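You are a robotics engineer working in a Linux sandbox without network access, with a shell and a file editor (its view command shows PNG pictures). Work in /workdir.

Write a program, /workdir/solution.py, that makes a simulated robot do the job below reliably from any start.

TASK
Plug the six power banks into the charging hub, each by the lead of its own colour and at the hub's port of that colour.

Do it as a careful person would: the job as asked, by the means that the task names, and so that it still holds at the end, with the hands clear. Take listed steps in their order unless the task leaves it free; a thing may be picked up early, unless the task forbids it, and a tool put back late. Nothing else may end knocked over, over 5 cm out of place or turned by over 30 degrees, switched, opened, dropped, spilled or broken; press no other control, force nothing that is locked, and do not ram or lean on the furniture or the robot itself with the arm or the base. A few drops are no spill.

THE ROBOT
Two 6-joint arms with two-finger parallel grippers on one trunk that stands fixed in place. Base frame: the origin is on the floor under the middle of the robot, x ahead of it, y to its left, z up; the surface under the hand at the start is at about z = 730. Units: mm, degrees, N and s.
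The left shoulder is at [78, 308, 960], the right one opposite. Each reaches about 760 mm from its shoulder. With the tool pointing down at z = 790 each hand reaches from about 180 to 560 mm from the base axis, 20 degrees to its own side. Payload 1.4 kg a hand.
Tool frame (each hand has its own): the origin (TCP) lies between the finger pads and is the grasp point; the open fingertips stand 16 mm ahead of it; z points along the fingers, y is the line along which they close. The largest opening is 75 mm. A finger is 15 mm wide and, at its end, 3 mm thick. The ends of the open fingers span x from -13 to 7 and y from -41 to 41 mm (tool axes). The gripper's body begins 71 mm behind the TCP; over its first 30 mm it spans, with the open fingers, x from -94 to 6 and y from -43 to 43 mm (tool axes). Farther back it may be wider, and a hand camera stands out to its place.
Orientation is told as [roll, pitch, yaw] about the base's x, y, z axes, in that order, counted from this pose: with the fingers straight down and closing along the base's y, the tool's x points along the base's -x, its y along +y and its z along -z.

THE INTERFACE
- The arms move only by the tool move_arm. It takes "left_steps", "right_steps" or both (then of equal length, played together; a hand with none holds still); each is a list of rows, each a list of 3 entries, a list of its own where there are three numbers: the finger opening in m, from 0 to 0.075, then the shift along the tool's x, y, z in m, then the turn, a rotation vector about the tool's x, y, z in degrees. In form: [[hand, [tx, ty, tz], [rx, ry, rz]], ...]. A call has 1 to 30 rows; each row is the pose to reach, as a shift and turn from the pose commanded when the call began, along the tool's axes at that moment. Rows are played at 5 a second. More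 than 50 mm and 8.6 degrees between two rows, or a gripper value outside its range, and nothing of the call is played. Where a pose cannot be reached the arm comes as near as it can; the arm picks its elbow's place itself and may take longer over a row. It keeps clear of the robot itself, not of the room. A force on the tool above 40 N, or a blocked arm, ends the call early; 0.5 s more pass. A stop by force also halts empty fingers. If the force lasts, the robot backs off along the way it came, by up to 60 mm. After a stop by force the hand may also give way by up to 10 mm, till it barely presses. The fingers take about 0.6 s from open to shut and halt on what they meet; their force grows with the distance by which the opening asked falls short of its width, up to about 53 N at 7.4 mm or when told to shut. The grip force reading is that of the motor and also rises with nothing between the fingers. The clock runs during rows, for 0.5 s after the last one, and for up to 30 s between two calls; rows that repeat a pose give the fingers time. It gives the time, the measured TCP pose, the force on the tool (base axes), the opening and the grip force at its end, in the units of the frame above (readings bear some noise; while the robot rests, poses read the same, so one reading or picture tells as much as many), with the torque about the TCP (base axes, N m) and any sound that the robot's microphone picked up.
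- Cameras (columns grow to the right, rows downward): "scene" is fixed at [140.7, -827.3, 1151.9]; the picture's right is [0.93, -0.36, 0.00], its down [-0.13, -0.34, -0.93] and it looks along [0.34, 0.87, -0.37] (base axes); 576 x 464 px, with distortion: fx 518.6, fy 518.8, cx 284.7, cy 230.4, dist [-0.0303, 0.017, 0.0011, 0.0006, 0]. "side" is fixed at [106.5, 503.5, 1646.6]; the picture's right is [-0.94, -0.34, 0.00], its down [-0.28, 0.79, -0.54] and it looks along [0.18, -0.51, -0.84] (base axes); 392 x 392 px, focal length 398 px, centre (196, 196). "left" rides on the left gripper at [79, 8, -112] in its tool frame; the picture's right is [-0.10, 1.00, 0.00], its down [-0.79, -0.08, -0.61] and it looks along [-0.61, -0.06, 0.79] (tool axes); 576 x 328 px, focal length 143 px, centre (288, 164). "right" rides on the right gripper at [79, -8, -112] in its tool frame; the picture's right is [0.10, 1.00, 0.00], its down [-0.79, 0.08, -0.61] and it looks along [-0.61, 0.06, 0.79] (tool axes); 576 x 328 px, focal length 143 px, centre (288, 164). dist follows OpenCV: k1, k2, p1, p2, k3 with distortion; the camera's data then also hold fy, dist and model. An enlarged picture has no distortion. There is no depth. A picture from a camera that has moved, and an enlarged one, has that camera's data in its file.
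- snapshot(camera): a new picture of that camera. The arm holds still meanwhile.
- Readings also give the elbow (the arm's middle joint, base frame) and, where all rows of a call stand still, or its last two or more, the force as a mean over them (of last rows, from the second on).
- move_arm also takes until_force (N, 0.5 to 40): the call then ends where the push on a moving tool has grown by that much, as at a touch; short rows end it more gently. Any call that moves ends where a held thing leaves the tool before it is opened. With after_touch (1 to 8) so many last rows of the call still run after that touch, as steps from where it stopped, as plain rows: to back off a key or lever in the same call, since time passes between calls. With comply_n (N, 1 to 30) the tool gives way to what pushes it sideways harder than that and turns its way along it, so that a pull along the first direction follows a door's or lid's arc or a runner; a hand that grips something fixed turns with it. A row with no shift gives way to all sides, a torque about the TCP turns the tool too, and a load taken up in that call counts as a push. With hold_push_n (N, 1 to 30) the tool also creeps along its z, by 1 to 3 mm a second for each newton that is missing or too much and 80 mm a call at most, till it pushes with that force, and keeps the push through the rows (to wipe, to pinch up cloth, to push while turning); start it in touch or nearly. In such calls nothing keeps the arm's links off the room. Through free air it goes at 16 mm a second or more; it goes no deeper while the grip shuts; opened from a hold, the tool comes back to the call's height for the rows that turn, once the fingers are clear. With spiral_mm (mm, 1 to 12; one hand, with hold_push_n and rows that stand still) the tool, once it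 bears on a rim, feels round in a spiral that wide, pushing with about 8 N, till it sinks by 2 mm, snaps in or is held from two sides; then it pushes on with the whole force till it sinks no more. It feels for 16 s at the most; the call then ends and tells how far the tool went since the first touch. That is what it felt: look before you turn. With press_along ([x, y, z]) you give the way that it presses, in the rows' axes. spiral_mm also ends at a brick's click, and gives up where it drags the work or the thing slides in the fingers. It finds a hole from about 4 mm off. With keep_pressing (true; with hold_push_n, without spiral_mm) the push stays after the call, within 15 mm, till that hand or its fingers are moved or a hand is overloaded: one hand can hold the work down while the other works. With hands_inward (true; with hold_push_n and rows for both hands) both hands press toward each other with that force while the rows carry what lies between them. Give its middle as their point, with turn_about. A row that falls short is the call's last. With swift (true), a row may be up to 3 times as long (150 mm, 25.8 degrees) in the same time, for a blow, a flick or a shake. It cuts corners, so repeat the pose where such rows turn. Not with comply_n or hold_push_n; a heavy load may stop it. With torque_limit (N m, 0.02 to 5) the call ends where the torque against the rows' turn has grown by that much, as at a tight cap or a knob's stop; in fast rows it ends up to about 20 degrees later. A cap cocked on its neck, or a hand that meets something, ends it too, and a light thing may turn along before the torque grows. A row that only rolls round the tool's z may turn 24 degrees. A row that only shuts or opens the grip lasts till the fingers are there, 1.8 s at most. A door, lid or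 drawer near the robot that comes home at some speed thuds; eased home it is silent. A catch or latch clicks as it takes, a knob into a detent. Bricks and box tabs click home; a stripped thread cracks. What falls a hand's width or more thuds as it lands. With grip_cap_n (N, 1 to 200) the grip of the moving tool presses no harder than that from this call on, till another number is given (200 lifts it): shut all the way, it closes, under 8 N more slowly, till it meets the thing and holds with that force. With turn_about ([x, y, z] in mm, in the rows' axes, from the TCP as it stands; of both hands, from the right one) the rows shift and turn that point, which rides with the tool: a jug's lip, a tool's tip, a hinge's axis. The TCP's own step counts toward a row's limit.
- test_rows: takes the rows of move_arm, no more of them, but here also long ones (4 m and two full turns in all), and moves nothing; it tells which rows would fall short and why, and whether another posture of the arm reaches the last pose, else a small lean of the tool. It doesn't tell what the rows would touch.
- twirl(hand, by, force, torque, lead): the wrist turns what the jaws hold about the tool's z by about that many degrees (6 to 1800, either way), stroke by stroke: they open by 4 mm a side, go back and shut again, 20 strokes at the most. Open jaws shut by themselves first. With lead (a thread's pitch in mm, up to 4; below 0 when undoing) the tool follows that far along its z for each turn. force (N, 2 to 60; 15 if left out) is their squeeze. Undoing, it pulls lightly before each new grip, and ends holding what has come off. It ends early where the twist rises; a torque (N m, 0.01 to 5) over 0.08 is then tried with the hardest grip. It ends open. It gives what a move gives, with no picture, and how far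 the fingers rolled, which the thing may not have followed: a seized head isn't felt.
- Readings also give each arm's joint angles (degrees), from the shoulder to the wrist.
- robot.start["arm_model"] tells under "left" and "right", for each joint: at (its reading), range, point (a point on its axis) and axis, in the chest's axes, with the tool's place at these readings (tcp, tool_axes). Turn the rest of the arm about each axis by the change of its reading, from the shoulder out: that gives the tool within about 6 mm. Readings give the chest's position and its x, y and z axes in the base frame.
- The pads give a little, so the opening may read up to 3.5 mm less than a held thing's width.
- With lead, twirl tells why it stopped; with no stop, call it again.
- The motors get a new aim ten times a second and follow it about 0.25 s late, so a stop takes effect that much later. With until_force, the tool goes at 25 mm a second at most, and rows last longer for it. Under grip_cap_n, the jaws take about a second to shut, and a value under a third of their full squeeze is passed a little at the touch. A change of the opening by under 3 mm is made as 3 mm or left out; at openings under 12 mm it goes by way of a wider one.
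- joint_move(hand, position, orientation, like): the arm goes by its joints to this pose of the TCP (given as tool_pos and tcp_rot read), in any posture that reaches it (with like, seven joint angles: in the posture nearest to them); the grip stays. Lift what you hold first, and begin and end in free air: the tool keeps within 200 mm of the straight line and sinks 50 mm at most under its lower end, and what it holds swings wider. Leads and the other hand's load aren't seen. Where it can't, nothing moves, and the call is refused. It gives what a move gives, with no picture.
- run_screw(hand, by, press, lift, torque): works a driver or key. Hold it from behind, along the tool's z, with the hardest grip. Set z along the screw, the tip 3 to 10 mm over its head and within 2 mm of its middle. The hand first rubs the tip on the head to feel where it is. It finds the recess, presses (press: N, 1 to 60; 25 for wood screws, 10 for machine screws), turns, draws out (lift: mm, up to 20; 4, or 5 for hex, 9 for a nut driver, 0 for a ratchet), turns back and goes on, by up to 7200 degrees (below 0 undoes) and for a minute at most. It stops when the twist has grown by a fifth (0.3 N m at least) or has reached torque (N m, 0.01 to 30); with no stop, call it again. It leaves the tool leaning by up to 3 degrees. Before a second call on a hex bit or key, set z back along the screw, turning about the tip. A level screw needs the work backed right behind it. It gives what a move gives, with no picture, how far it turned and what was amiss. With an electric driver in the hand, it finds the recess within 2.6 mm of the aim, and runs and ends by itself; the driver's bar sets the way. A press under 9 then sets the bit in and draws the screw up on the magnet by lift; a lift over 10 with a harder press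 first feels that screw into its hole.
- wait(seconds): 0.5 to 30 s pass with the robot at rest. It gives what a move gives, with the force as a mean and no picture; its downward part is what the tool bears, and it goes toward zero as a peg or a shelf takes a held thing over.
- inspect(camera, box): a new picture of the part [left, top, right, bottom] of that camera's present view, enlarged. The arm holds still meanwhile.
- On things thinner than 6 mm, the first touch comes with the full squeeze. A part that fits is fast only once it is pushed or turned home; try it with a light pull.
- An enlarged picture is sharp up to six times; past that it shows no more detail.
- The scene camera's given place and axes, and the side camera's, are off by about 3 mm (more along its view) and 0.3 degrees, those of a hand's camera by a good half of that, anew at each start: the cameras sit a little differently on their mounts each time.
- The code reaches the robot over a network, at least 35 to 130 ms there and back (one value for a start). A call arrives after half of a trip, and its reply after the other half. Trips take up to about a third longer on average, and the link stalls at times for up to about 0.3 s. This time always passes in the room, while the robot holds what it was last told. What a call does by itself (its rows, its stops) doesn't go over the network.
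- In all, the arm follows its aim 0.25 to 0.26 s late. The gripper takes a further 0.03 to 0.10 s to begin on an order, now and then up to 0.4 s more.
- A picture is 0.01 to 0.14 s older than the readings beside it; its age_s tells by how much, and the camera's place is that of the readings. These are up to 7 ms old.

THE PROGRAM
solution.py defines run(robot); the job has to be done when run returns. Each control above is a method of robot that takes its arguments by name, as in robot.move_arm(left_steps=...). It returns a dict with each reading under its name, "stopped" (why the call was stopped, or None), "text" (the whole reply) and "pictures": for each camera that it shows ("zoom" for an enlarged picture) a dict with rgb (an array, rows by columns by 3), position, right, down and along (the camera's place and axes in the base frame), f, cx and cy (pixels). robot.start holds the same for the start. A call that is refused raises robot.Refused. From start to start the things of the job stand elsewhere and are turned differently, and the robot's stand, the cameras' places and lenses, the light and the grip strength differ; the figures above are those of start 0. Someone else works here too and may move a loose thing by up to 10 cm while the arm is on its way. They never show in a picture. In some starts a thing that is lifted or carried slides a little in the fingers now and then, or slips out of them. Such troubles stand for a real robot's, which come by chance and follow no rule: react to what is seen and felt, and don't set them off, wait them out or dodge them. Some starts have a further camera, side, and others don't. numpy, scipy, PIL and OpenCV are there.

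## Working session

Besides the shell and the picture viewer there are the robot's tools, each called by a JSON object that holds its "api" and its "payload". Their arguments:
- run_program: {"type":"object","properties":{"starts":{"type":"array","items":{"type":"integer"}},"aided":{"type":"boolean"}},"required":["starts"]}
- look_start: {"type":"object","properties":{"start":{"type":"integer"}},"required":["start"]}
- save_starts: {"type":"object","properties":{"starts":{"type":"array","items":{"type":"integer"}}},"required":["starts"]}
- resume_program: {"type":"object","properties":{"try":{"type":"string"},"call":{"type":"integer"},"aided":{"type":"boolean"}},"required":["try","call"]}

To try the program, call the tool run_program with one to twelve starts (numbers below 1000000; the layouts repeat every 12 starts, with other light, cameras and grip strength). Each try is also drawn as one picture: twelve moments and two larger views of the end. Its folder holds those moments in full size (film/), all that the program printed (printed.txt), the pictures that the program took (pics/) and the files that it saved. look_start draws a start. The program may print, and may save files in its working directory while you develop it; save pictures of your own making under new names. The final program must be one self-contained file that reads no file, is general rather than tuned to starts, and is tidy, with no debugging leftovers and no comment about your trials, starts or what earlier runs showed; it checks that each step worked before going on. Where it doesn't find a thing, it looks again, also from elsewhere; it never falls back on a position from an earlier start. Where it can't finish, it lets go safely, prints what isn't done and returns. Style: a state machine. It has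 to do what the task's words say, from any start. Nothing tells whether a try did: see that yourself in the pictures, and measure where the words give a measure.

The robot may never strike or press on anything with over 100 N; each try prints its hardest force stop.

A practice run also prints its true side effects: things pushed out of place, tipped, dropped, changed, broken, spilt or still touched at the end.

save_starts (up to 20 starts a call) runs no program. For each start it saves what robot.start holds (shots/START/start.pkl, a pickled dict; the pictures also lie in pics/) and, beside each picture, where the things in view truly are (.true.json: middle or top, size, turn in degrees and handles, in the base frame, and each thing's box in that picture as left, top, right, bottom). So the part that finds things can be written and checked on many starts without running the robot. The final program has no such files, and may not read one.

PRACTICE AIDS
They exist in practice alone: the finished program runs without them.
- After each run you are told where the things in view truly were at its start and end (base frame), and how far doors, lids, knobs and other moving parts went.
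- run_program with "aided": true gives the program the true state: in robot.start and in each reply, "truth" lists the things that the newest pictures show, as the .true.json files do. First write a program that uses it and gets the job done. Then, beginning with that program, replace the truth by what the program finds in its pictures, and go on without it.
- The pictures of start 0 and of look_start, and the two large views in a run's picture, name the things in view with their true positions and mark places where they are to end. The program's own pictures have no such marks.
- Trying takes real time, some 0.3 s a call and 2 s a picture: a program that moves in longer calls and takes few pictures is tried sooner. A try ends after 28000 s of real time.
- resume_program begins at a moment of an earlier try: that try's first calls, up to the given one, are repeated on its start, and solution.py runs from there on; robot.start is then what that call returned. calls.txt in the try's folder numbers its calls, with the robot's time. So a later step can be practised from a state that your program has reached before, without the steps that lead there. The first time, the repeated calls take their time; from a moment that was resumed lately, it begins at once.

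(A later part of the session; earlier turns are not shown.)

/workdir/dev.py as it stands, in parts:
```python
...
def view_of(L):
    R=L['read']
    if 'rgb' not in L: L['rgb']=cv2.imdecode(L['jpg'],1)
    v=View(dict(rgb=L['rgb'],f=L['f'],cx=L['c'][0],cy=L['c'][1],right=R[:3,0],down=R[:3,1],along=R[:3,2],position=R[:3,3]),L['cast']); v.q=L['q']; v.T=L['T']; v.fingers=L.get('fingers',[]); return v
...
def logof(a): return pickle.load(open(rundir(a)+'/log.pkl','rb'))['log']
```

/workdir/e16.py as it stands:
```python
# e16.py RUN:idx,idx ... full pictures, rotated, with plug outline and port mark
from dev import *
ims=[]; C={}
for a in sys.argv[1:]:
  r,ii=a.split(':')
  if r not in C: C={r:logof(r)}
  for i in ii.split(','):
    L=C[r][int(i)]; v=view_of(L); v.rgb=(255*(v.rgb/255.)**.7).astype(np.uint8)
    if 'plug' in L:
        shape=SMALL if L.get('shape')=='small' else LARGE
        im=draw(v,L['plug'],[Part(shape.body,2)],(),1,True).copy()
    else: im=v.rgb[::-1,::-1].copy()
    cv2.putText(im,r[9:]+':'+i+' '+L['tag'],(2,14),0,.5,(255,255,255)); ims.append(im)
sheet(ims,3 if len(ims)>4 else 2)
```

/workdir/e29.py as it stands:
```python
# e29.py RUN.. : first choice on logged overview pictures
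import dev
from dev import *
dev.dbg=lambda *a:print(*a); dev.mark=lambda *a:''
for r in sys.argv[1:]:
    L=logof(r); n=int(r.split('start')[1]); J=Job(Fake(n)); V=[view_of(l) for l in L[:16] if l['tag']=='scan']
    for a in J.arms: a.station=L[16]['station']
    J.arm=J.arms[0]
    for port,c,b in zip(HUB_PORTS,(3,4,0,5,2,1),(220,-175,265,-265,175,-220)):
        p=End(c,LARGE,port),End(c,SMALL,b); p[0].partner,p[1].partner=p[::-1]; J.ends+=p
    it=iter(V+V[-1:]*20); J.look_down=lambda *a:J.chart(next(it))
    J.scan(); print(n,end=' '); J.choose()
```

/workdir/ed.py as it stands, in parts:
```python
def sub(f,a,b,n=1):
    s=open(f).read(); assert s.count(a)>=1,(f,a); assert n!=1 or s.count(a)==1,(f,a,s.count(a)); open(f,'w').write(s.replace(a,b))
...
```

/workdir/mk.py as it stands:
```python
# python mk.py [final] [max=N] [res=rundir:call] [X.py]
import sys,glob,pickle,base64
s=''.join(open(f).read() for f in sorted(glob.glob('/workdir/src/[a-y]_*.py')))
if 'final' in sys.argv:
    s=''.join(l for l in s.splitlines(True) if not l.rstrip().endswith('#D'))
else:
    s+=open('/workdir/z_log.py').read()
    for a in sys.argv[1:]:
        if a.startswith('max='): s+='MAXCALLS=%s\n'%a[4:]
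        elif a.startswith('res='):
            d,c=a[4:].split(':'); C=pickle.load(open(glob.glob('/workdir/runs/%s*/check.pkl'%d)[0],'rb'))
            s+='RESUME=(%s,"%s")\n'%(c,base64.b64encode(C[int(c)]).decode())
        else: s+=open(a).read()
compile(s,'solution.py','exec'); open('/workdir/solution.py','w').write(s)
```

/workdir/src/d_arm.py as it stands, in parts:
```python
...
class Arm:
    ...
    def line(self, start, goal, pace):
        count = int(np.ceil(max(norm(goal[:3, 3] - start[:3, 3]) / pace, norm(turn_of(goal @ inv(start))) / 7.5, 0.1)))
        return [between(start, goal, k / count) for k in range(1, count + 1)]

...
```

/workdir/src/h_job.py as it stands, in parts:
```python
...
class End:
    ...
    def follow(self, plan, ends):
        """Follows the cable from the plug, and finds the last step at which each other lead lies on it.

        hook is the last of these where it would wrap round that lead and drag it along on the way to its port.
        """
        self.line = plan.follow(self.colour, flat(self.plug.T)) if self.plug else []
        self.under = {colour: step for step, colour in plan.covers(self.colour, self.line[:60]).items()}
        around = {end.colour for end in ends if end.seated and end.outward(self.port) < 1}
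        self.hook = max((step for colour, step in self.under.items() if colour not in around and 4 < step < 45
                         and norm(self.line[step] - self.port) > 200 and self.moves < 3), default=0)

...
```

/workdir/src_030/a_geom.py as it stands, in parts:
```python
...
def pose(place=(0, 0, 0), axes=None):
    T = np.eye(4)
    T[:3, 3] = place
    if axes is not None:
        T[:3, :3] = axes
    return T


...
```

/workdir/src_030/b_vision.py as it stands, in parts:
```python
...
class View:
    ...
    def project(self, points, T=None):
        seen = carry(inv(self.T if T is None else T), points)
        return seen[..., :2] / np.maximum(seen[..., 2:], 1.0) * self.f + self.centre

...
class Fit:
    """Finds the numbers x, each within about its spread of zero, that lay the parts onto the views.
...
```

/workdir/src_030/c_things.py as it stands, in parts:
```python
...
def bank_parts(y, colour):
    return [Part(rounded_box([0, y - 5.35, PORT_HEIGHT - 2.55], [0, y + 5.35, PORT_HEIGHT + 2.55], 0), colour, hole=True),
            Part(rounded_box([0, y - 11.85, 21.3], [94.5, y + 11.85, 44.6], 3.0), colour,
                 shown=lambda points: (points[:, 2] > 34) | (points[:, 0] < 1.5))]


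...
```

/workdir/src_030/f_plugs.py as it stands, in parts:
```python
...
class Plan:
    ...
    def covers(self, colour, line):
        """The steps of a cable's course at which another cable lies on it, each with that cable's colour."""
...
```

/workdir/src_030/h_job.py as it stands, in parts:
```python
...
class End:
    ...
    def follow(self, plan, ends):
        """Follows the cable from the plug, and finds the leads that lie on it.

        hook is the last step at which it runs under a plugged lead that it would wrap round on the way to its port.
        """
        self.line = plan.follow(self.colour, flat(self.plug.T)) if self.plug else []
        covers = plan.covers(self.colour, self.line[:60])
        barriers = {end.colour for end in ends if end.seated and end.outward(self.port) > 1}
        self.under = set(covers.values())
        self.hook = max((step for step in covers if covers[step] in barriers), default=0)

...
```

View /workdir/v/m.png

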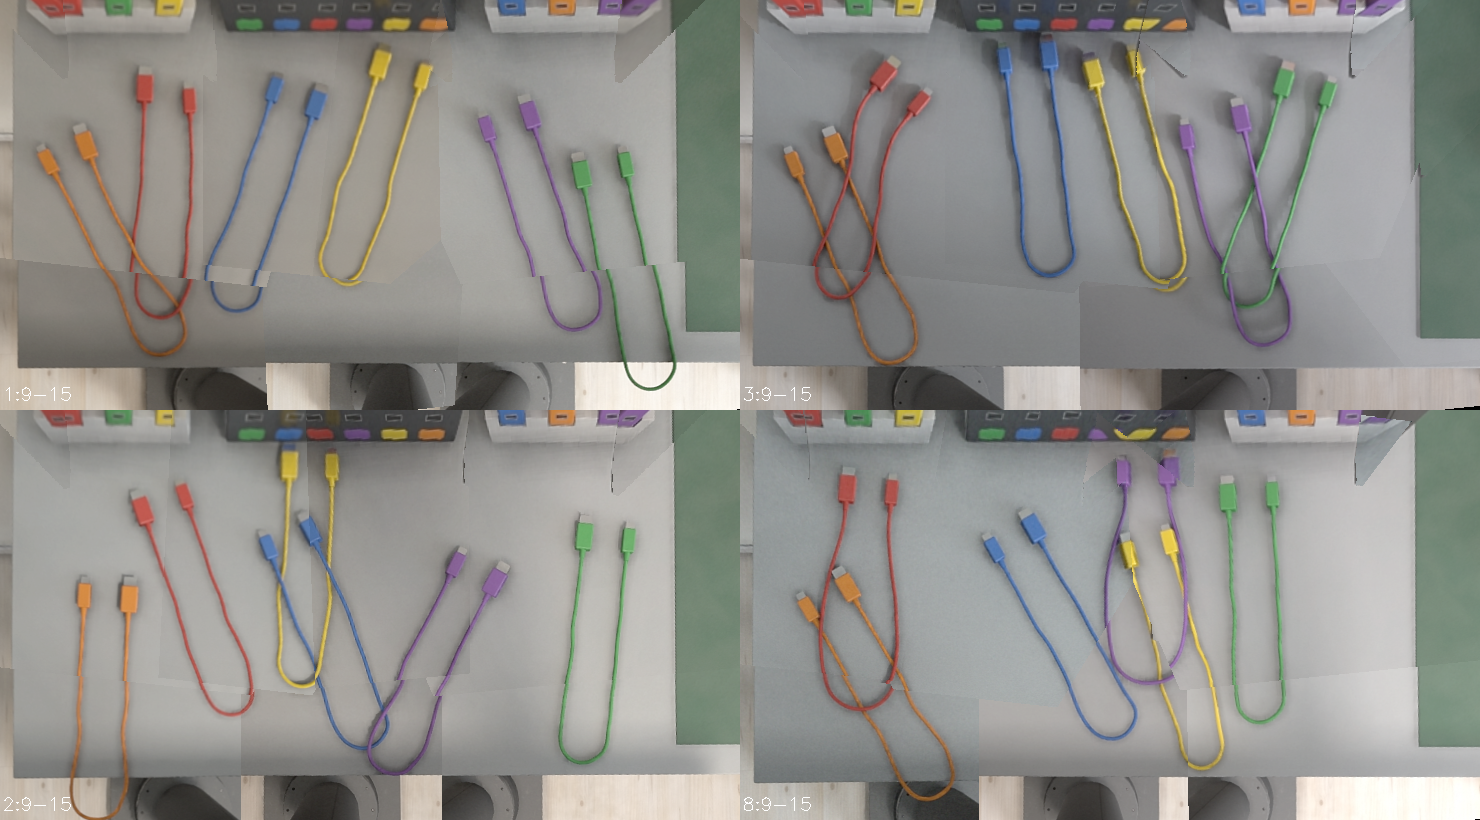

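```bash
cd /workdir && cat e22.py; python - <<'E'
from dev import *
for r in ('030_start1','030_start3'):
    L=logof(r); print(r,[(i,l['T'][:3,3].round().tolist()) for i,l in enumerate(L[:16]) if i>8])
E
python e22.py 030_start1:13,15:-260,180:70 030_start3:13,15:-230,-200:90
```

```text
# e22.py RUN:idx:x,y[,z][:halfwidth mm] ... crops round a station point
from dev import *
ims=[];C={}
for a in sys.argv[1:]:
    r,ii,xy,*w=a.split(':'); w=float(w[0]) if w else 90
    if r not in C: C={r:logof(r)}
    p=np.array(([*map(float,xy.split(','))]+[4])[:3])
    for i in ii.split(','):
        l=C[r][int(i)]; v=view_of(l); c=v.project(p); k=int(w*v.f/norm(p-v.T[:3,3]))
        im=cv2.getRectSubPix((255*(v.rgb/255.)**.75).astype(np.uint8),(2*k,int(1.5*k)),tuple(map(float,c)))[::-1,::-1]
        im=cv2.resize(im,(400,300),interpolation=cv2.INTER_CUBIC); cv2.putText(im,r[9:]+':'+i+' '+l['tag'],(2,14),0,.5,(255,255,255)); ims.append(im)
sheet(ims,4 if len(ims)!=6 else 3)
030_start1 [(9, [-193.0, 208.0, 290.0]), (10, [-193.0, 59.0, 288.0]), (11, [-199.0, 9.0, 290.0]), (12, [-195.0, -208.0, 290.0]), (13, [-277.0, -208.0, 296.0]), (14, [-266.0, -50.0, 300.0]), (15, [-279.0, 207.0, 300.0])]
030_start3 [(9, [-194.0, 208.0, 289.0]), (10, [-194.0, 59.0, 288.0]), (11, [-200.0, 43.0, 289.0]), (12, [-192.0, -208.0, 285.0]), (13, [-275.0, -209.0, 298.0]), (14, [-222.0, -278.0, 301.0]), (15, [-279.0, 210.0, 299.0])]
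```

View /workdir/v/m.png

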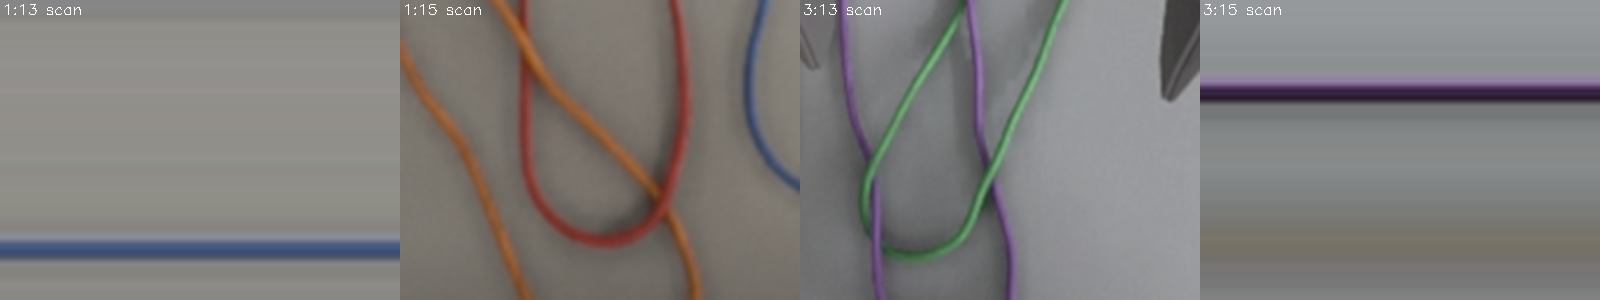

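```bash
cd /workdir && cat ed.py && python - <<'E'
from ed import *
sub(H,"""        self.under = {colour: step for step, colour in plan.covers(self.colour, self.line[:60]).items()}
""","""        covers = plan.covers(self.colour, self.line[:60])
        self.under = {colour: step for step, colour in covers.items()}
""")
sub(H,"for colour, step in self.under.items() if colour not in around","for step, colour in covers.items() if colour not in around")
E
python dry.py 2>&1 | tail -3; python e29.py 030_start1 030_start3 030_start2 030_start8; python mk.py max=1300; nproc
```

```text
def sub(f,a,b,n=1):
    s=open(f).read(); assert s.count(a)>=1,(f,a); assert n!=1 or s.count(a)==1,(f,a,s.count(a)); open(f,'w').write(s.replace(a,b))
def between(f,a,b,new):
    s=open(f).read(); i=s.index(a); j=s.index(b,i) if b else len(s); open(f,'w').write(s[:i]+new+s[j:])
A,B,C,D,E,F,G,H=['/workdir/src/'+n+'.py' for n in 'a_geom b_vision c_things d_arm e_survey f_plugs g_grasp h_job'.split()]
{'scan': 14, 'choose': 13, 'study': 13, 'T: it is not where it was seen': 3, 'recover': 9, 'hover': 6, 'descend': 4, 'take': 3, 'lift': 3, 'shift': 3, 'trace': 6, 'pinch': 6, 'pull': 5, 'T: its cable slipped out of th': 5, 'T: its cable is not where it w': 1}
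1 choose brypgo gL(-142,-252,12):0.0 gS(-134,-284,12):-0.0 bL(-75,24,-19):0.0 bS(-61,65,-19):-0.0 rL(-59,195,-1):10.4o42 rS(-71,150,3):-0.0 pL(-86,-190,18):0.0 pS(-98,-148,18):-0.0 yL(-36,-39,-16):0.1 yS(-47,-80,-19):0.1 oL(-115,253,19):0.0r47 oS(-137,277,27):-0.0
3 choose brygpo gL(-53,-203,-16):10.0p58 gS(-65,-246,-19):0.2 bL(-27,31,5):0.0 bS(-32,74,4):-0.0 rL(-47,196,-38):1.0 rS(-74,162,-39):-0.0 pL(-89,-161,13):10.0g39 pS(-106,-107,9):10.0g36 yL(-44,-12,15):0.9 yS(-33,-54,11):2.8 oL(-118,244,22):12.9r26 oS(-135,284,22):10.0r35
2 choose pbyrog gL(-102,-243,-4):0.2 gS(-102,-287,-6):-0.0 bL(-91,29,23):0.5p58 bS(-107,73,15):10.6y36 rL(-72,196,19):0.0 rS(-56,155,19):-0.0 pL(-149,-154,-30):0.0 pS(-124,-115,-25):-0.0 yL(-27,51,-2):2.9b31 yS(-27,8,-5):10.0b26 oL(-159,210,-3):0.0 oS(-162,252,-3):0.7
8 choose gpybro gL(-58,-149,3):0.2 gS(-55,-192,3):0.4 bL(-89,47,28):0.6 bS(-110,86,28):-0.0 rL(-50,232,-5):0.0 rS(-53,188,-3):-0.0 pL(-32,-87,2):0.1 pS(-34,-43,1):0.3 yL(-114,-49,14):10.8p33 yS(-102,-91,16):10.8p24 oL(-147,232,30):10.0r25 oS(-168,270,30):12.6r28
2
```

{"api": "run_program", "payload": {"starts": [7,9,10,11]}}

```text
start 7: the program ran to its end; ended at 1213 s after 990 calls; force stops 0; side effects: none; picture: runs/031_start7/film.png
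truly, at the start (base frame, mm): orange lead middle [286.0, 275.0, 732.0]; orange large plug middle [408.0, 255.0, 734.0], turned -89.0 degrees; orange small plug middle [407.0, 299.0, 734.0], turned -89.0 degrees; red lead middle [263.0, 188.0, 734.0]; red large plug middle [387.0, 220.0, 734.0], turned -87.0 degrees; red small plug middle [382.0, 174.0, 735.0], turned -86.0 degrees; blue lead middle [318.0, 160.0, 733.0]; blue large plug middle [419.0, 86.0, 734.0], turned -116.0 degrees; blue small plug middle [437.0, 126.0, 734.0], turned -116.0 degrees; yellow lead middle [365.0, 31.0, 732.0]; yellow large plug middle [486.0, 3.0, 734.0], turned -113.0 degrees; yellow small plug middle [468.0, -37.0, 734.0], turned -113.0 degrees; purple lead middle [340.0, -87.0, 732.0]; purple large plug middle [454.0, -135.0, 734.0], turned -102.0 degrees; purple small plug middle [464.0, -92.0, 734.0], turned -103.0 degrees; green lead middle [257.0, -192.0, 732.0]
truly, at the end (base frame, mm): orange lead middle [410.0, -103.0, 746.0]; orange large plug middle [518.0, -40.0, 764.0], turned -90.0 degrees; orange small plug middle [518.0, -170.0, 764.0], turned -90.0 degrees; red lead middle [432.0, 200.0, 748.0]; red large plug middle [517.0, 68.0, 764.0], turned -90.0 degrees; red small plug middle [517.0, 315.0, 764.0], turned -89.0 degrees; blue lead middle [435.0, -9.0, 753.0]; blue large plug middle [517.0, 104.0, 764.0], turned -90.0 degrees; blue small plug middle [518.0, -124.0, 764.0], turned -91.0 degrees; yellow lead middle [428.0, 110.0, 745.0]; yellow large plug middle [517.0, -4.0, 764.0], turned -90.0 degrees; yellow small plug middle [518.0, 225.0, 764.0], turned -89.0 degrees; purple lead middle [434.0, -90.0, 747.0]; purple large plug middle [517.0,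 32.0, 764.0], turned -90.0 degrees; purple small plug middle [518.0, -214.0, 764.0], turned -91.0 degrees; green lead middle [410.0, 193.0, 744.0]
blue large plug: the fingers shut to 1 mm on its cable
blue large plug: the fingers shut to 1 mm on its cable
blue large plug: its cable is not where it was seen
blue large plug: it is not where it was seen
blue large plug: its cable is not where it was seen
blue large plug: its cable is not where it was seen

start 9: the program ran to its end; ended at 1650 s after 1301 calls; force stops 0; side effects: loan green large is still touched; picture: runs/031_start9/film.png
truly, at the start (base frame, mm): orange lead middle [255.0, 303.0, 732.0]; orange large plug middle [369.0, 255.0, 734.0], turned -103.0 degrees; orange small plug middle [378.0, 298.0, 734.0], turned -103.0 degrees; red lead middle [255.0, 134.0, 733.0]; red large plug middle [382.0, 147.0, 734.0], turned -96.0 degrees; red small plug middle [371.0, 90.0, 734.0], turned -95.0 degrees; blue lead middle [357.0, 88.0, 732.0]; blue large plug middle [481.0, 95.0, 734.0], turned -77.0 degrees; blue small plug middle [470.0, 138.0, 734.0], turned -78.0 degrees; yellow lead middle [316.0, -43.0, 734.0]; yellow large plug middle [410.0, 26.0, 735.0], turned -66.0 degrees; yellow small plug middle [432.0, 8.0, 735.0], turned -61.0 degrees; purple lead middle [371.0, -34.0, 733.0]; purple large plug middle [473.0, -103.0, 734.0], turned -115.0 degrees; purple small plug middle [492.0, -63.0, 734.0], turned -115.0 degrees; green lead middle [248.0, -208.0, 732.0]
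truly, at the end (base frame, mm): orange lead middle [409.0, -103.0, 748.0]; orange large plug middle [517.0, -40.0, 764.0], turned -90.0 degrees; orange small plug middle [518.0, -170.0, 764.0], turned -90.0 degrees; red lead middle [434.0, 192.0, 747.0]; red large plug middle [518.0, 68.0, 764.0], turned -90.0 degrees; red small plug middle [518.0, 315.0, 764.0], turned -89.0 degrees; blue lead middle [382.0, -37.0, 739.0]; blue large plug middle [371.0, 133.0, 734.0], turned -14.0 degrees; blue small plug middle [518.0, -125.0, 764.0], turned -91.0 degrees; yellow lead middle [438.0, 94.0, 752.0]; yellow large plug middle [516.0, -5.0, 764.0], turned -86.0 degrees; yellow small plug middle [515.0, 224.0, 764.0], turned -88.0 degrees; purple lead middle [434.0, -52.0, 751.0]; purple large plug middle [517.0, 32.0, 764.0], turned 90.0 degrees; purple small plug middle [517.0, -214.0, 764.0], turned 88.0 degrees; green lead middle [256.0, -210.0, 734.0]
purple small plug: the fingers shut to 0 mm on it

start 10: the program ran to its end; ended at 850 s after 693 calls; force stops 0; side effects: none; picture: runs/031_start10/film.png
truly, at the start (base frame, mm): orange lead middle [367.0, 261.0, 732.0]; orange large plug middle [489.0, 278.0, 734.0], turned -73.0 degrees; orange small plug middle [477.0, 320.0, 734.0], turned -72.0 degrees; red lead middle [284.0, 209.0, 733.0]; red large plug middle [402.0, 195.0, 735.0], turned -109.0 degrees; red small plug middle [398.0, 152.0, 734.0], turned -108.0 degrees; blue lead middle [354.0, 60.0, 735.0]; blue large plug middle [478.0, 73.0, 734.0], turned -75.0 degrees; blue small plug middle [464.0, 116.0, 734.0], turned -75.0 degrees; yellow lead middle [321.0, 41.0, 732.0]; yellow large plug middle [445.0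, 9.0, 734.0], turned -114.0 degrees; yellow small plug middle [417.0, -33.0, 734.0], turned -109.0 degrees; purple lead middle [332.0, -36.0, 734.0]; purple large plug middle [415.0, -129.0, 734.0], turned -128.0 degrees; purple small plug middle [441.0, -94.0, 734.0], turned -128.0 degrees; green lead middle [297.0, -274.0, 733.0]
truly, at the end (base frame, mm): orange lead middle [409.0, -104.0, 748.0]; orange large plug middle [517.0, -40.0, 764.0], turned -89.0 degrees; orange small plug middle [518.0, -170.0, 764.0], turned -90.0 degrees; red lead middle [433.0, 191.0, 746.0]; red large plug middle [517.0, 69.0, 764.0], turned -91.0 degrees; red small plug middle [517.0, 314.0, 764.0], turned -88.0 degrees; blue lead middle [435.0, -20.0, 748.0]; blue large plug middle [517.0, 104.0, 764.0], turned -90.0 degrees; blue small plug middle [517.0, -125.0, 764.0], turned -90.0 degrees; yellow lead middle [427.0, 111.0, 747.0]; yellow large plug middle [517.0, -4.0, 764.0], turned -90.0 degrees; yellow small plug middle [518.0, 225.0, 764.0], turned -89.0 degrees; purple lead middle [441.0, -83.0, 746.0]; purple large plug middle [517.0, 32.0, 764.0], turned -90.0 degrees; purple small plug middle [517.0, -214.0, 764.0], turned -91.0 degrees; green lead middle [408.0, 202.0, 747.0]

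start 11: the program ran to its end; ended at 1674 s after 1301 calls; force stops 2, the hardest at 41 N; side effects: none; picture: runs/031_start11/film.png
truly, at the start (base frame, mm): orange lead middle [303.0, 241.0, 733.0]; orange large plug middle [430.0, 238.0, 735.0], turned -84.0 degrees; orange small plug middle [418.0, 274.0, 734.0], turned -88.0 degrees; red lead middle [346.0, 214.0, 733.0]; red large plug middle [464.0, 187.0, 734.0], turned -118.0 degrees; red small plug middle [451.0, 144.0, 734.0], turned -114.0 degrees; blue lead middle [335.0, 51.0, 733.0]; blue large plug middle [455.0, 54.0, 734.0], turned -73.0 degrees; blue small plug middle [452.0, 100.0, 734.0], turned -79.0 degrees; yellow lead middle [296.0, -5.0, 733.0]; yellow large plug middle [419.0, -32.0, 734.0], turned -108.0 degrees; yellow small plug middle [401.0, -63.0, 734.0], turned -105.0 degrees; purple lead middle [354.0, -189.0, 732.0]; purple large plug middle [473.0, -155.0, 734.0], turned -64.0 degrees; purple small plug middle [454.0, -116.0, 734.0], turned -64.0 degrees; green lead middle [349.0, -286.0, 732.0]
truly, at the end (base frame, mm): orange lead middle [421.0, -173.0, 749.0]; orange large plug middle [517.0, -90.0, 764.0], turned -90.0 degrees; orange small plug middle [517.0, -220.0, 764.0], turned 89.0 degrees; red lead middle [396.0, 108.0, 739.0]; red large plug middle [517.0, 18.0, 764.0], turned -90.0 degrees; red small plug middle [440.0, 269.0, 734.0], turned -35.0 degrees; blue lead middle [428.0, -60.0, 746.0]; blue large plug middle [517.0, 54.0, 764.0], turned -90.0 degrees; blue small plug middle [517.0, -175.0, 764.0], turned -90.0 degrees; yellow lead middle [425.0, 59.0, 745.0]; yellow large plug middle [517.0, -54.0, 764.0], turned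 -90.0 degrees; yellow small plug middle [514.0, 174.0, 763.0], turned -89.0 degrees; purple lead middle [433.0, -140.0, 746.0]; purple large plug middle [518.0, -18.0, 764.0], turned -90.0 degrees; purple small plug middle [517.0, -264.0, 764.0], turned -92.0 degrees; green lead middle [348.0, -286.0, 732.0]
yellow large plug: the fingers shut to 0 mm on its cable
red small plug: it does not come in line with its port
red small plug: the left arm was stopped: stopped in row 6 (left hand): the force on the tool passed its limit at 41 N (the readings are from after the stop); the commanded pose is now the measured one
red small plug: the left arm was stopped: stopped in row 10 (left hand): the force on the tool passed its limit at 40 N (the readings are from after the stop); the commanded pose is now the measured one
red small plug: it does not go into its port
```

```bash
cd /workdir; python e20.py 031_start9; python e20.py 031_start11
```

```text
== 031_start9

rypbog
@36 rS (-159,40,-6) t1.27#17 L firm ly2x0.86#20 g11.2 go2 !snap F21>6.8
@66 rL (-135,102,-76) t1.38#29 L firm sn9 ly2x0.84#32 g14.9 go1 !snap F22>8.5
ypbog
@109 yL (-120,-24,25) t1.39#46 hook34
@112 yL trace R src(-120,-24) at(-258,-93) by(-0,-190) c1.6#48 p2.2
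@127 yL (-186,-136,70) t1.56#52 hook26
@130 yL trace
@134 yL (-186,-136,70) t1.52#56 R firm ly3x0.84#60 g14.9 go2 !snap F22>8.1
@168 yS (-90,-60,77) t1.31#69 hook44
@171 yS trace
@175 yS (-90,-60,77) t1.35#73 R firm sw40 co5.9 sh11 drop ly6x0.74#82 g11.2
@208 yS (-125,-96,66) t1.35#85 L at-3/180 co5.5 drop ly4x0.72#90 g11.2
@232 yS (-128,-99,53) t1.31#93 L firm co3.1 ly2x0.81#96 g11.2 go3 !snap F21>7.1
pbog
@279 pS (-53,-106,-38) t1.36#112 R firm sw25 co3.1 ly6x0.89#119 g0.0 T:the fingers shut to 0 mm on it
pbog
@319 pL (-75,-124,-66) t1.31#129 R firm ly2x0.91#132 g14.9 go5 !snap F22>8.8
@355 pS (-64,-88,-43) t1.24#144 R firm ly2x0.78#147 g11.2 go3 !snap F21>7.8
bog
@401 bS (-60,88,7) t1.34#163 hook9
@405 bS trace L src(-60,88) at(-131,79) by(-85,0) c-2.6#165 p1.9
@419 bL (-50,45,12) t1.46#169 awk3.2
@422 bL trace L src(-50,45) at(-172,8) by(-113,-65) c-1.8#171 p1.9
@436 bS (-177,77,32) t1.36#175 R firm ly2x0.89#178 g11.2 go1 !snap F21>7.3
@465 bL (-159,-15,84) t1.02#186 R firm sn9 drop ly2x0.79#191 g14.9
@490 bL (-174,63,93) t1.20#194 R firm drop ly2x0.91#199 g14.9
@515 bL (-164,65,89) t1.18#202 R firm drop ly2x0.91#207 g14.9
@540 bL (-177,65,92) t1.31#210 R firm drop ly2x0.88#215 g14.9
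@570 bL (-150,66,85) t1.16#220 R firm drop ly2x0.88#225 g14.9
@596 bL (-189,90,97) t1.31#228 R firm drop ly2x0.91#233 g14.9
@621 bL (-156,79,83) t1.36#236 R firm drop ly2x0.91#241 g14.9
@646 bL (-174,81,89) t1.29#244 R firm drop ly2x0.84#249 g14.9
@671 bL (-175,78,89) t1.18#252 R firm drop ly2x0.91#257 g14.9
@696 bL (-150,82,83) t1.32#260 R firm drop ly2x0.91#265 g14.9
@722 bL (-186,79,92) t1.40#268 R firm drop ly2x0.91#273 g14.9
@747 bL (-186,91,94) t1.27#276 R firm drop ly2x0.86#281 g14.9
@772 bL (-178,55,81) t1.11#284 R firm drop ly2x0.88#289 g14.9
@797 bL (-162,53,78) t1.25#292 R firm drop ly3x0.82#298 g14.9
@824 bL (-167,69,80) t1.34#301 R firm drop ly3x0.86#307 g14.9
@852 bL (-153,67,76) t1.17#310 R firm drop ly2x0.79#315 g14.9
@877 bL (-160,67,79) t1.28#318 R firm drop ly2x0.86#323 g14.9
@902 bL (-149,68,76) t1.20#326 R firm drop ly2x0.88#331 g14.9
@927 bL (-137,70,70) t1.24#334 R firm drop ly2x0.84#339 g14.9
@952 bL (-166,69,81) t1.22#342 R firm drop ly2x0.88#347 g14.9
@978 bL (-176,71,82) t1.32#350 R firm drop ly2x0.88#355 g14.9
@1003 bL (-184,92,90) t1.24#358 R firm drop ly2x0.91#363 g14.9
@1028 bL (-200,57,83) t1.31#366 R firm drop ly2x0.88#371 g14.9
@1053 bL (-172,94,84) t1.24#374 R firm drop ly2x0.88#379 g14.9
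@1078 bL (-151,82,76) t1.38#382 R firm drop ly2x0.81#387 g14.9
@1104 bL (-188,69,81) t1.36#390 R firm drop ly2x0.81#395 g14.9
@1129 bL (-164,55,71) t1.21#398 R firm drop ly2x0.91#403 g14.9
og
@1167 oL (-162,205,-12) t1.55#412 L firm ly2x0.91#415 g14.9 go5 !snap F22>8.9
@1204 oS (-142,226,78) t1.41#427 L firm drop ly2x0.86#432 g11.2
@1227 oS (-195,138,81) t1.45#435 R firm ly2x0.86#438 g11.2 go3 !snap F21>7.8
@1260 gL (-167,-241,29) t1.30#448 R firm co1.1 drop ly2x0.84#453 g14.9
@1283 gL (-153,-235,-7) t1.18#456 R firm drop ly2x0.88#461 g14.9
MAXCALLS
real 1903s cpu 80s calls 1301 sim 1650
== 31_start11

ypborg
@36 yS (-128,-64,-14) t1.46#17 L firm ly2x0.83#20 g11.3 go2 !snap F21>7.7
@66 yL (-120,-17,-58) t1.41#29 hook37
@69 yL trace L src(-120,-17) at(-178,135) by(0,175) c7.6#31 p0.0 T:the fingers shut to 0 mm on its 
@82 yL (-117,-15,-76) t1.48#35 hook34
@85 yL trace L src(-117,-15) at(-182,155) by(41,154) c4.9#37 p1.9
@99 yL (-124,130,-98) t1.55#41 hook16
@102 yL trace
@106 yL (-124,130,-98) t1.55#45 L firm co1.4 ly2x0.85#48 g14.9 go1 !snap F22>8.7
pborg
@148 pL (-57,-155,26) t1.23#62 R firm ly2x0.91#65 g14.9 go1 !snap F22>8.3
@177 pS (-63,-110,-52) t1.40#73 R firm ly2x0.86#76 g11.3 go1 !snap F21>7.0
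brgo
@219 bL (-81,106,-34) t1.11#90 L firm sw40 co3.6 ly3x0.79#94 g14.9 go2 !snap F22>9.4
@253 bS (-60,141,17) t1.52#103 L firm sw15 co3.6 drop ly5x0.84#111 g11.3
@284 bS (-132,166,32) t1.34#114 R firm ly2x0.89#117 g11.3 go1 !snap F21>7.4
org
@327 oS (-100,279,-32) t1.26#131 hook39
@331 oS trace
@335 oS (-100,279,-31) t1.31#135 L firm sw40 co3.6 drop ly4x0.86#142 g11.3
@363 oL (-146,276,13) t1.44#145 L firm sw25 co3.0 ly4x0.79#150 g14.9 go4 !snap F22>9.0
@402 oS (-158,111,85) t1.49#161 R firm ly2x0.89#164 g11.3 go1 F21>0.6 go2 !snap F21>7.3
rg
@460 rL (-98,212,-40) t1.16#184 L firm sw40 co4.5 ly2x0.88#187 g14.9 go3 !snap F22>9.0
@494 rS (-109,184,59) t1.50#197 hook36
@497 rS trace
@501 rS (-109,183,59) t1.52#201 L firm ly2x0.86#204 g11.3 go3 F21>1.1 BAD
@540 rS (-112,196,53) t1.45#216 L firm ly2x0.86#219 g11.3 go3 F21>1.1 BAD
@579 rS (-112,196,54) t1.48#231 L firm ly2x0.89#234 g11.3 go4 F21>1.1 BAD
@620 rS (-123,224,57) t1.54#247 L firm ly2x0.89#250 g11.3 go4 F21>1.0 go3 F21>1.7 !blk F25>-15.8 go4s F21>0.7 T:it does not come in line with it
@724 rS (-132,244,59) t1.56#290 L firm ly2x0.89#293 g11.3 go5 F21>1.1 BAD
@768 rS (-126,248,59) t1.56#307 L firm ly2x0.92#310 g11.3 go6 F21>0.9 BAD
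@814 rS (-104,221,55) t1.52#325 L firm ly2x0.86#328 g11.3 go5 F21>0.9 BAD
@858 rS (-46,234,44) t1.58#342 L firm ly2x0.89#345 g11.3 go4 F21>1.2 BAD
@900 rS (-48,220,42) t1.57#358 L firm ly2x0.92#361 g11.3 go6 F21>0.6 BAD
@946 rS (-54,206,38) t1.55#376 L firm ly2x0.92#379 g11.3 go7 F21>0.6 BAD
@994 rS (-60,248,40) t1.51#395 L firm ly2x0.92#398 g11.3 go3 F21>1.2 BAD
@1034 rS (-46,274,41) t1.55#410 L firm ly3x0.92#414 g11.3 go7 F21>0.6 BAD
@1084 rS (-58,262,51) t1.55#430 L firm ly2x0.89#433 g11.3 !force T:the left arm was stopped: stoppe
@1119 rS (-80,255,53) t1.50#442 L firm ly2x0.86#445 g11.3 go3 F21>1.3 go5 F21>0.8 go2 F21>1.5 !blk F25>-17.0 !force T:the left arm was stopped: stoppe
@1206 rS (-88,243,54) t1.52#476 L firm ly2x0.86#479 g11.1 go4 F21>1.2 go6 F21>0.6 go2 F21>1.8 !blk F25>-10.9 go3 F21>0.7 T:it does not go into its port
MAXCALLS
real 2451s cpu 71s calls 1301 sim 1674
```

```bash
cd /workdir && grep -n "@465" -A22 runs/031_start9/out.txt | cut -c1-200; grep -n "@501" -A32 runs/031_start11/out.txt | cut -c1-200;  python e16.py 031_start9:185,193,201,409 031_start11:205,207,208,209,210,211,212,213
```

```text
200:> study blue large plug @465 581s
201-  study [-159.4 -15.4 4.4] [-2.3 -0.2 84.2] 1.02 #186
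202-  grasp right firm play 14 sweep 0 cost 0.0 first 0.0 snag 9 shove 0 drop [-176.0 70.0] 59
203-  lying 0.88 [-0.7 -2.9 4.5] 8.9 [0.5 -0.7 85.4] corner [1.7 -5.7 51.6] #190
204-  err [0.8 -1.8 1.1]
205-  lying 0.79 [0.9 -1.4 -0.4] 8.5 [0.6 0.3 85.1] corner [1.9 0.2 0.6] #191
206-  gap 14.9 [1.8 3.6 0.3]
207-> scan  @487 606s
208-choose b bL(-177,60,90):0.0
209-> study blue large plug @490 612s
210-  study [-173.7 63.3 4.5] [-1.9 0.5 93.3] 1.20 #194
211-  grasp right firm play 14 sweep 0 cost 0.0 first 0.0 snag 0 shove 0 drop [-164.0 70.0] 59
212-  lying 0.84 [-0.1 -1.2 3.6] 8.1 [-0.9 -0.8 92.8] corner [1.1 -9.1 53.1] #198
213-  err [-0.9 -1.1 1.6]
214-  lying 0.91 [0.4 1.5 -1.0] 7.1 [-0.6 -0.7 92.6] corner [-2.3 0.7 1.3] #199
215-  gap 14.9 [-0.8 1.9 1.2]
216-> scan  @512 639s
217-choose b bL(-165,64,91):0.0
218-> study blue large plug @515 644s
219-  study [-164.5 64.6 4.4] [0.2 0.1 89.4] 1.18 #202
220-  grasp right firm play 14 sweep 0 cost 0.0 first 0.0 snag 0 shove 0 drop [-176.0 70.0] 59
221-  lying 0.84 [-0.3 -1.9 4.5] 8.9 [0.7 0.1 89.7] corner [-0.9 -8.9 51.7] #206
222-  err [-0.6 -0.2 0.2]
222:> study red small plug @501 604s
223-  study [-109.3 183.4 3.9] [-2.8 0.4 59.1] 1.52 #201
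224-  grasp left firm play 14 sweep 0 cost -0.0 first -0.0 snag 0 shove 0 
225-  lying 0.91 [-0.4 -0.5 0.9] 4.8 [-1.7 -2.4 59.2] corner [2.3 -3.6 52.2] #203
226-  err [-0.5 1.3 0.5]
227-  lying 0.86 [-0.6 0.1 0.1] 4.9 [-1.6 -1.2 59.0] corner [0.1 -0.1 0.7] #204
228-  gap 11.3 [0.3 1.4 0.4]
229-> offer  @513 617s
230-  held 0.64 [0.1 -1.6 0.5] [-0.8 0.8 -2.6] gap 11.3 seat [0.1 -1.6 -0.2 -0.9 2.2 -2.6] #206
231-  tip [5.8 -2.1 -2.0] #208 
232-  held 0.51 [0.2 -0.2 0.3] [-1.3 2.1 -1.3] gap 11.3 seat [-4.4 -1.6 2.3 -2.2 4.2 -3.9] #206
233-  tip [1.9 1.2 -0.2] #209 
234-  tip [1.5 0.5 -0.3] #210 
235-  go [0.6 0.5 0.0]
236-  tip [1.1 0.4 -0.7] #211 
237-  F 21
238-> offer  @530 642s
239-  held 0.62 [-1.1 -0.1 0.5] [-0.2 1.2 -0.5] gap 11.3 seat [-7.6 -1.4 3.9 -2.5 5.4 -4.5] #213
240-  BAD SEAT
241-> scan  @538 652s
242-choose r rS(-112,196,53):-0.0
243-> study red small plug @540 654s
244-  study [-112.4 196.3 4.0] [-0.7 0.0 53.3] 1.45 #216
245-  grasp left firm play 14 sweep 0 cost -0.0 first -0.0 snag 0 shove 0 
246-  lying 0.91 [-0.9 -1.4 2.0] 6.0 [-0.3 -1.1 53.5] corner [4.3 -3.8 52.0] #218
247-  err [-0.2 0.0 0.8]
248-  lying 0.86 [0.2 0.3 -0.3] 5.7 [-0.2 0.2 53.5] corner [-0.8 0.3 -0.2] #219
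249-  gap 11.3 [-0.4 3.5 -0.5]
250-> offer  @552 667s
251-  held 0.64 [-0.1 -1.9 -0.0] [0.3 -0.1 -2.1] gap 11.3 seat [0.8 -1.9 0.1 0.2 1.0 -2.1] #221
252-  tip [5.5 -1.0 -0.8] #223 
253-  held 0.46 [0.1 0.0 0.2] [-0.3 1.9 -1.3] gap 11.3 seat [-3.5 -1.6 2.4 -0.1 2.9 -3.4] #221
254-  tip [2.9 -1.7 -1.8] #224 
```

View /workdir/v/m.png

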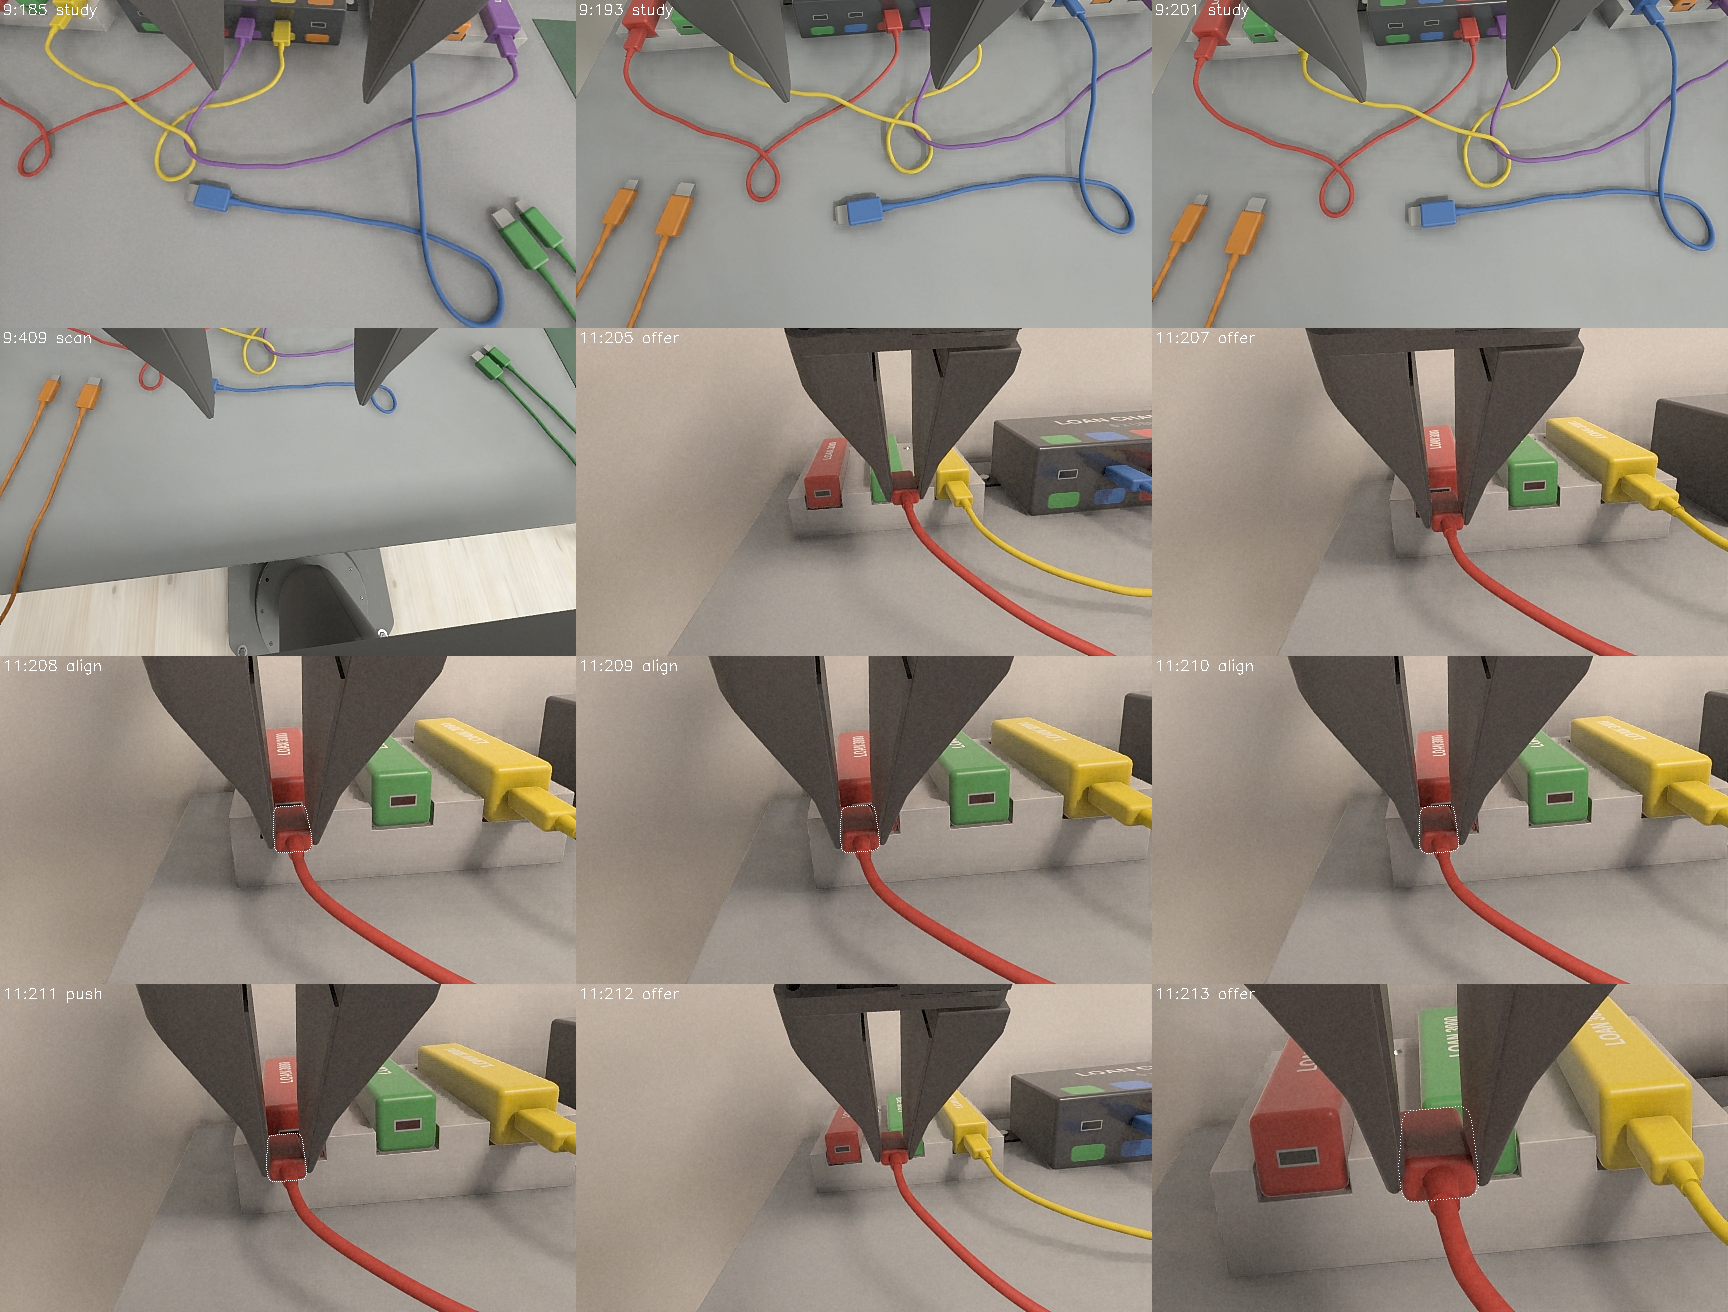

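```bash
cd /workdir && python - <<'E'
from dev import *
L=logof('031_start11')
cols={265:0,220:3,175:2}
ims=[]
for i,l in enumerate(L[:260]):
    v=None
    if l['side']=='left' and l['tag'] in('survey','offer') and l['f']<500:
        v=view_of(l)
        if not ((v.project([0,220,33])>20)&(v.project([0,220,33])<[556,308])).all(): continue
        out=[]
        for y,c in cols.items():
            f=Fit([v],bank_parts(y,c),lambda x,_:pose(x),[4,2,1.0],(5,3,1.5,0.7)); out.append('%s n%d'%(f.x.round(1),f.matched))
        print(i,l['tag'],l.get('reg'),*out)
E
python e22.py 031_start11:8,21,205,212:0,220,33:90
```

```text
6 survey None [-2.5  1.7  0.8] n14 [-1.9  1.6  0.7] n22 [0.3 2.9 2. ] n46
7 survey None [-1.9  1.4  0.4] n60 [-1.7  1.6 -0.1] n46 [-0.9  1.   0.1] n46
8 survey True [-1.2  0.3 -0.1] n42 [-2.1  0.   0.3] n65 [-0.8  0.2  0. ] n46
21 offer True [-0.2  0.  -0.1] n52 [ 1.   0.4 -0. ] n23 [ 1.  -0.3  0.2] n33
23 offer True [ 0.5  0.3 -0.1] n65 [ 0.1 -0.  -0.1] n22 [-1.2  0.   0. ] n23
95 offer True [ 0.1  0.1 -0.2] n52 [-0.2 -0.2 -0.1] n35 [-0.9  0.7 -0.6] n43
188 offer True [-0.4 -0.2 -0.1] n26 [1.1 0.8 0.6] n43 [-1.5  0.9 -0.5] n37
205 offer True [ 0.   0.1 -0.1] n46 [ 0.2  0.3 -0. ] n24 [-1.4 -1.  -0. ] n19
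207 offer True [ 0.4  2.4 -0.1] n19 [-0.1  0.  -0.1] n37 [-2.3 -0.5 -0.2] n54
212 offer True [-0.6 -0.1 -0.1] n35 [ 0.1 -0.4  0. ] n10 [-0.2 -1.7  0.3] n16
220 offer True [ 0.3  0.1 -0.1] n52 [ 0.8  0.2 -0.1] n27 [-1.3 -1.  -0. ] n18
222 offer True [ 0.6  0.1 -0.1] n20 [-0.2  0.1 -0.1] n38 [-2.3 -0.4 -0.1] n49
227 offer True [-0.2 -0.1 -0.1] n31 [ 0.2 -0.   0.1] n18 [-0.5 -1.6  0.2] n18
235 offer True [-0.1  0.   0. ] n42 [ 0.6  0.2 -0.1] n26 [-1.1 -1.   0. ] n18
237 offer True [ 0.8 -0.  -0.2] n23 [-0.1  0.  -0.1] n34 [-1.9 -0.9 -0.4] n51
243 offer True [-0.3 -0.1 -0. ] n27 [-0.  -1.8 -0. ] n12 [ 0.3 -1.6  0.4] n17
251 offer True [ 0.3  0.1 -0.1] n37 [2.  0.1 0.2] n25 [ 0.5 -1.9  0.4] n13
253 offer True [0.3 3.2 0. ] n21 [ 0.   0.  -0.1] n40 [-2.1 -0.4 -0.1] n53
259 offer True [-0.5 -0.1 -0. ] n28 [0.1 0.2 0. ] n21 [-0.4 -1.6  0.3] n19
```

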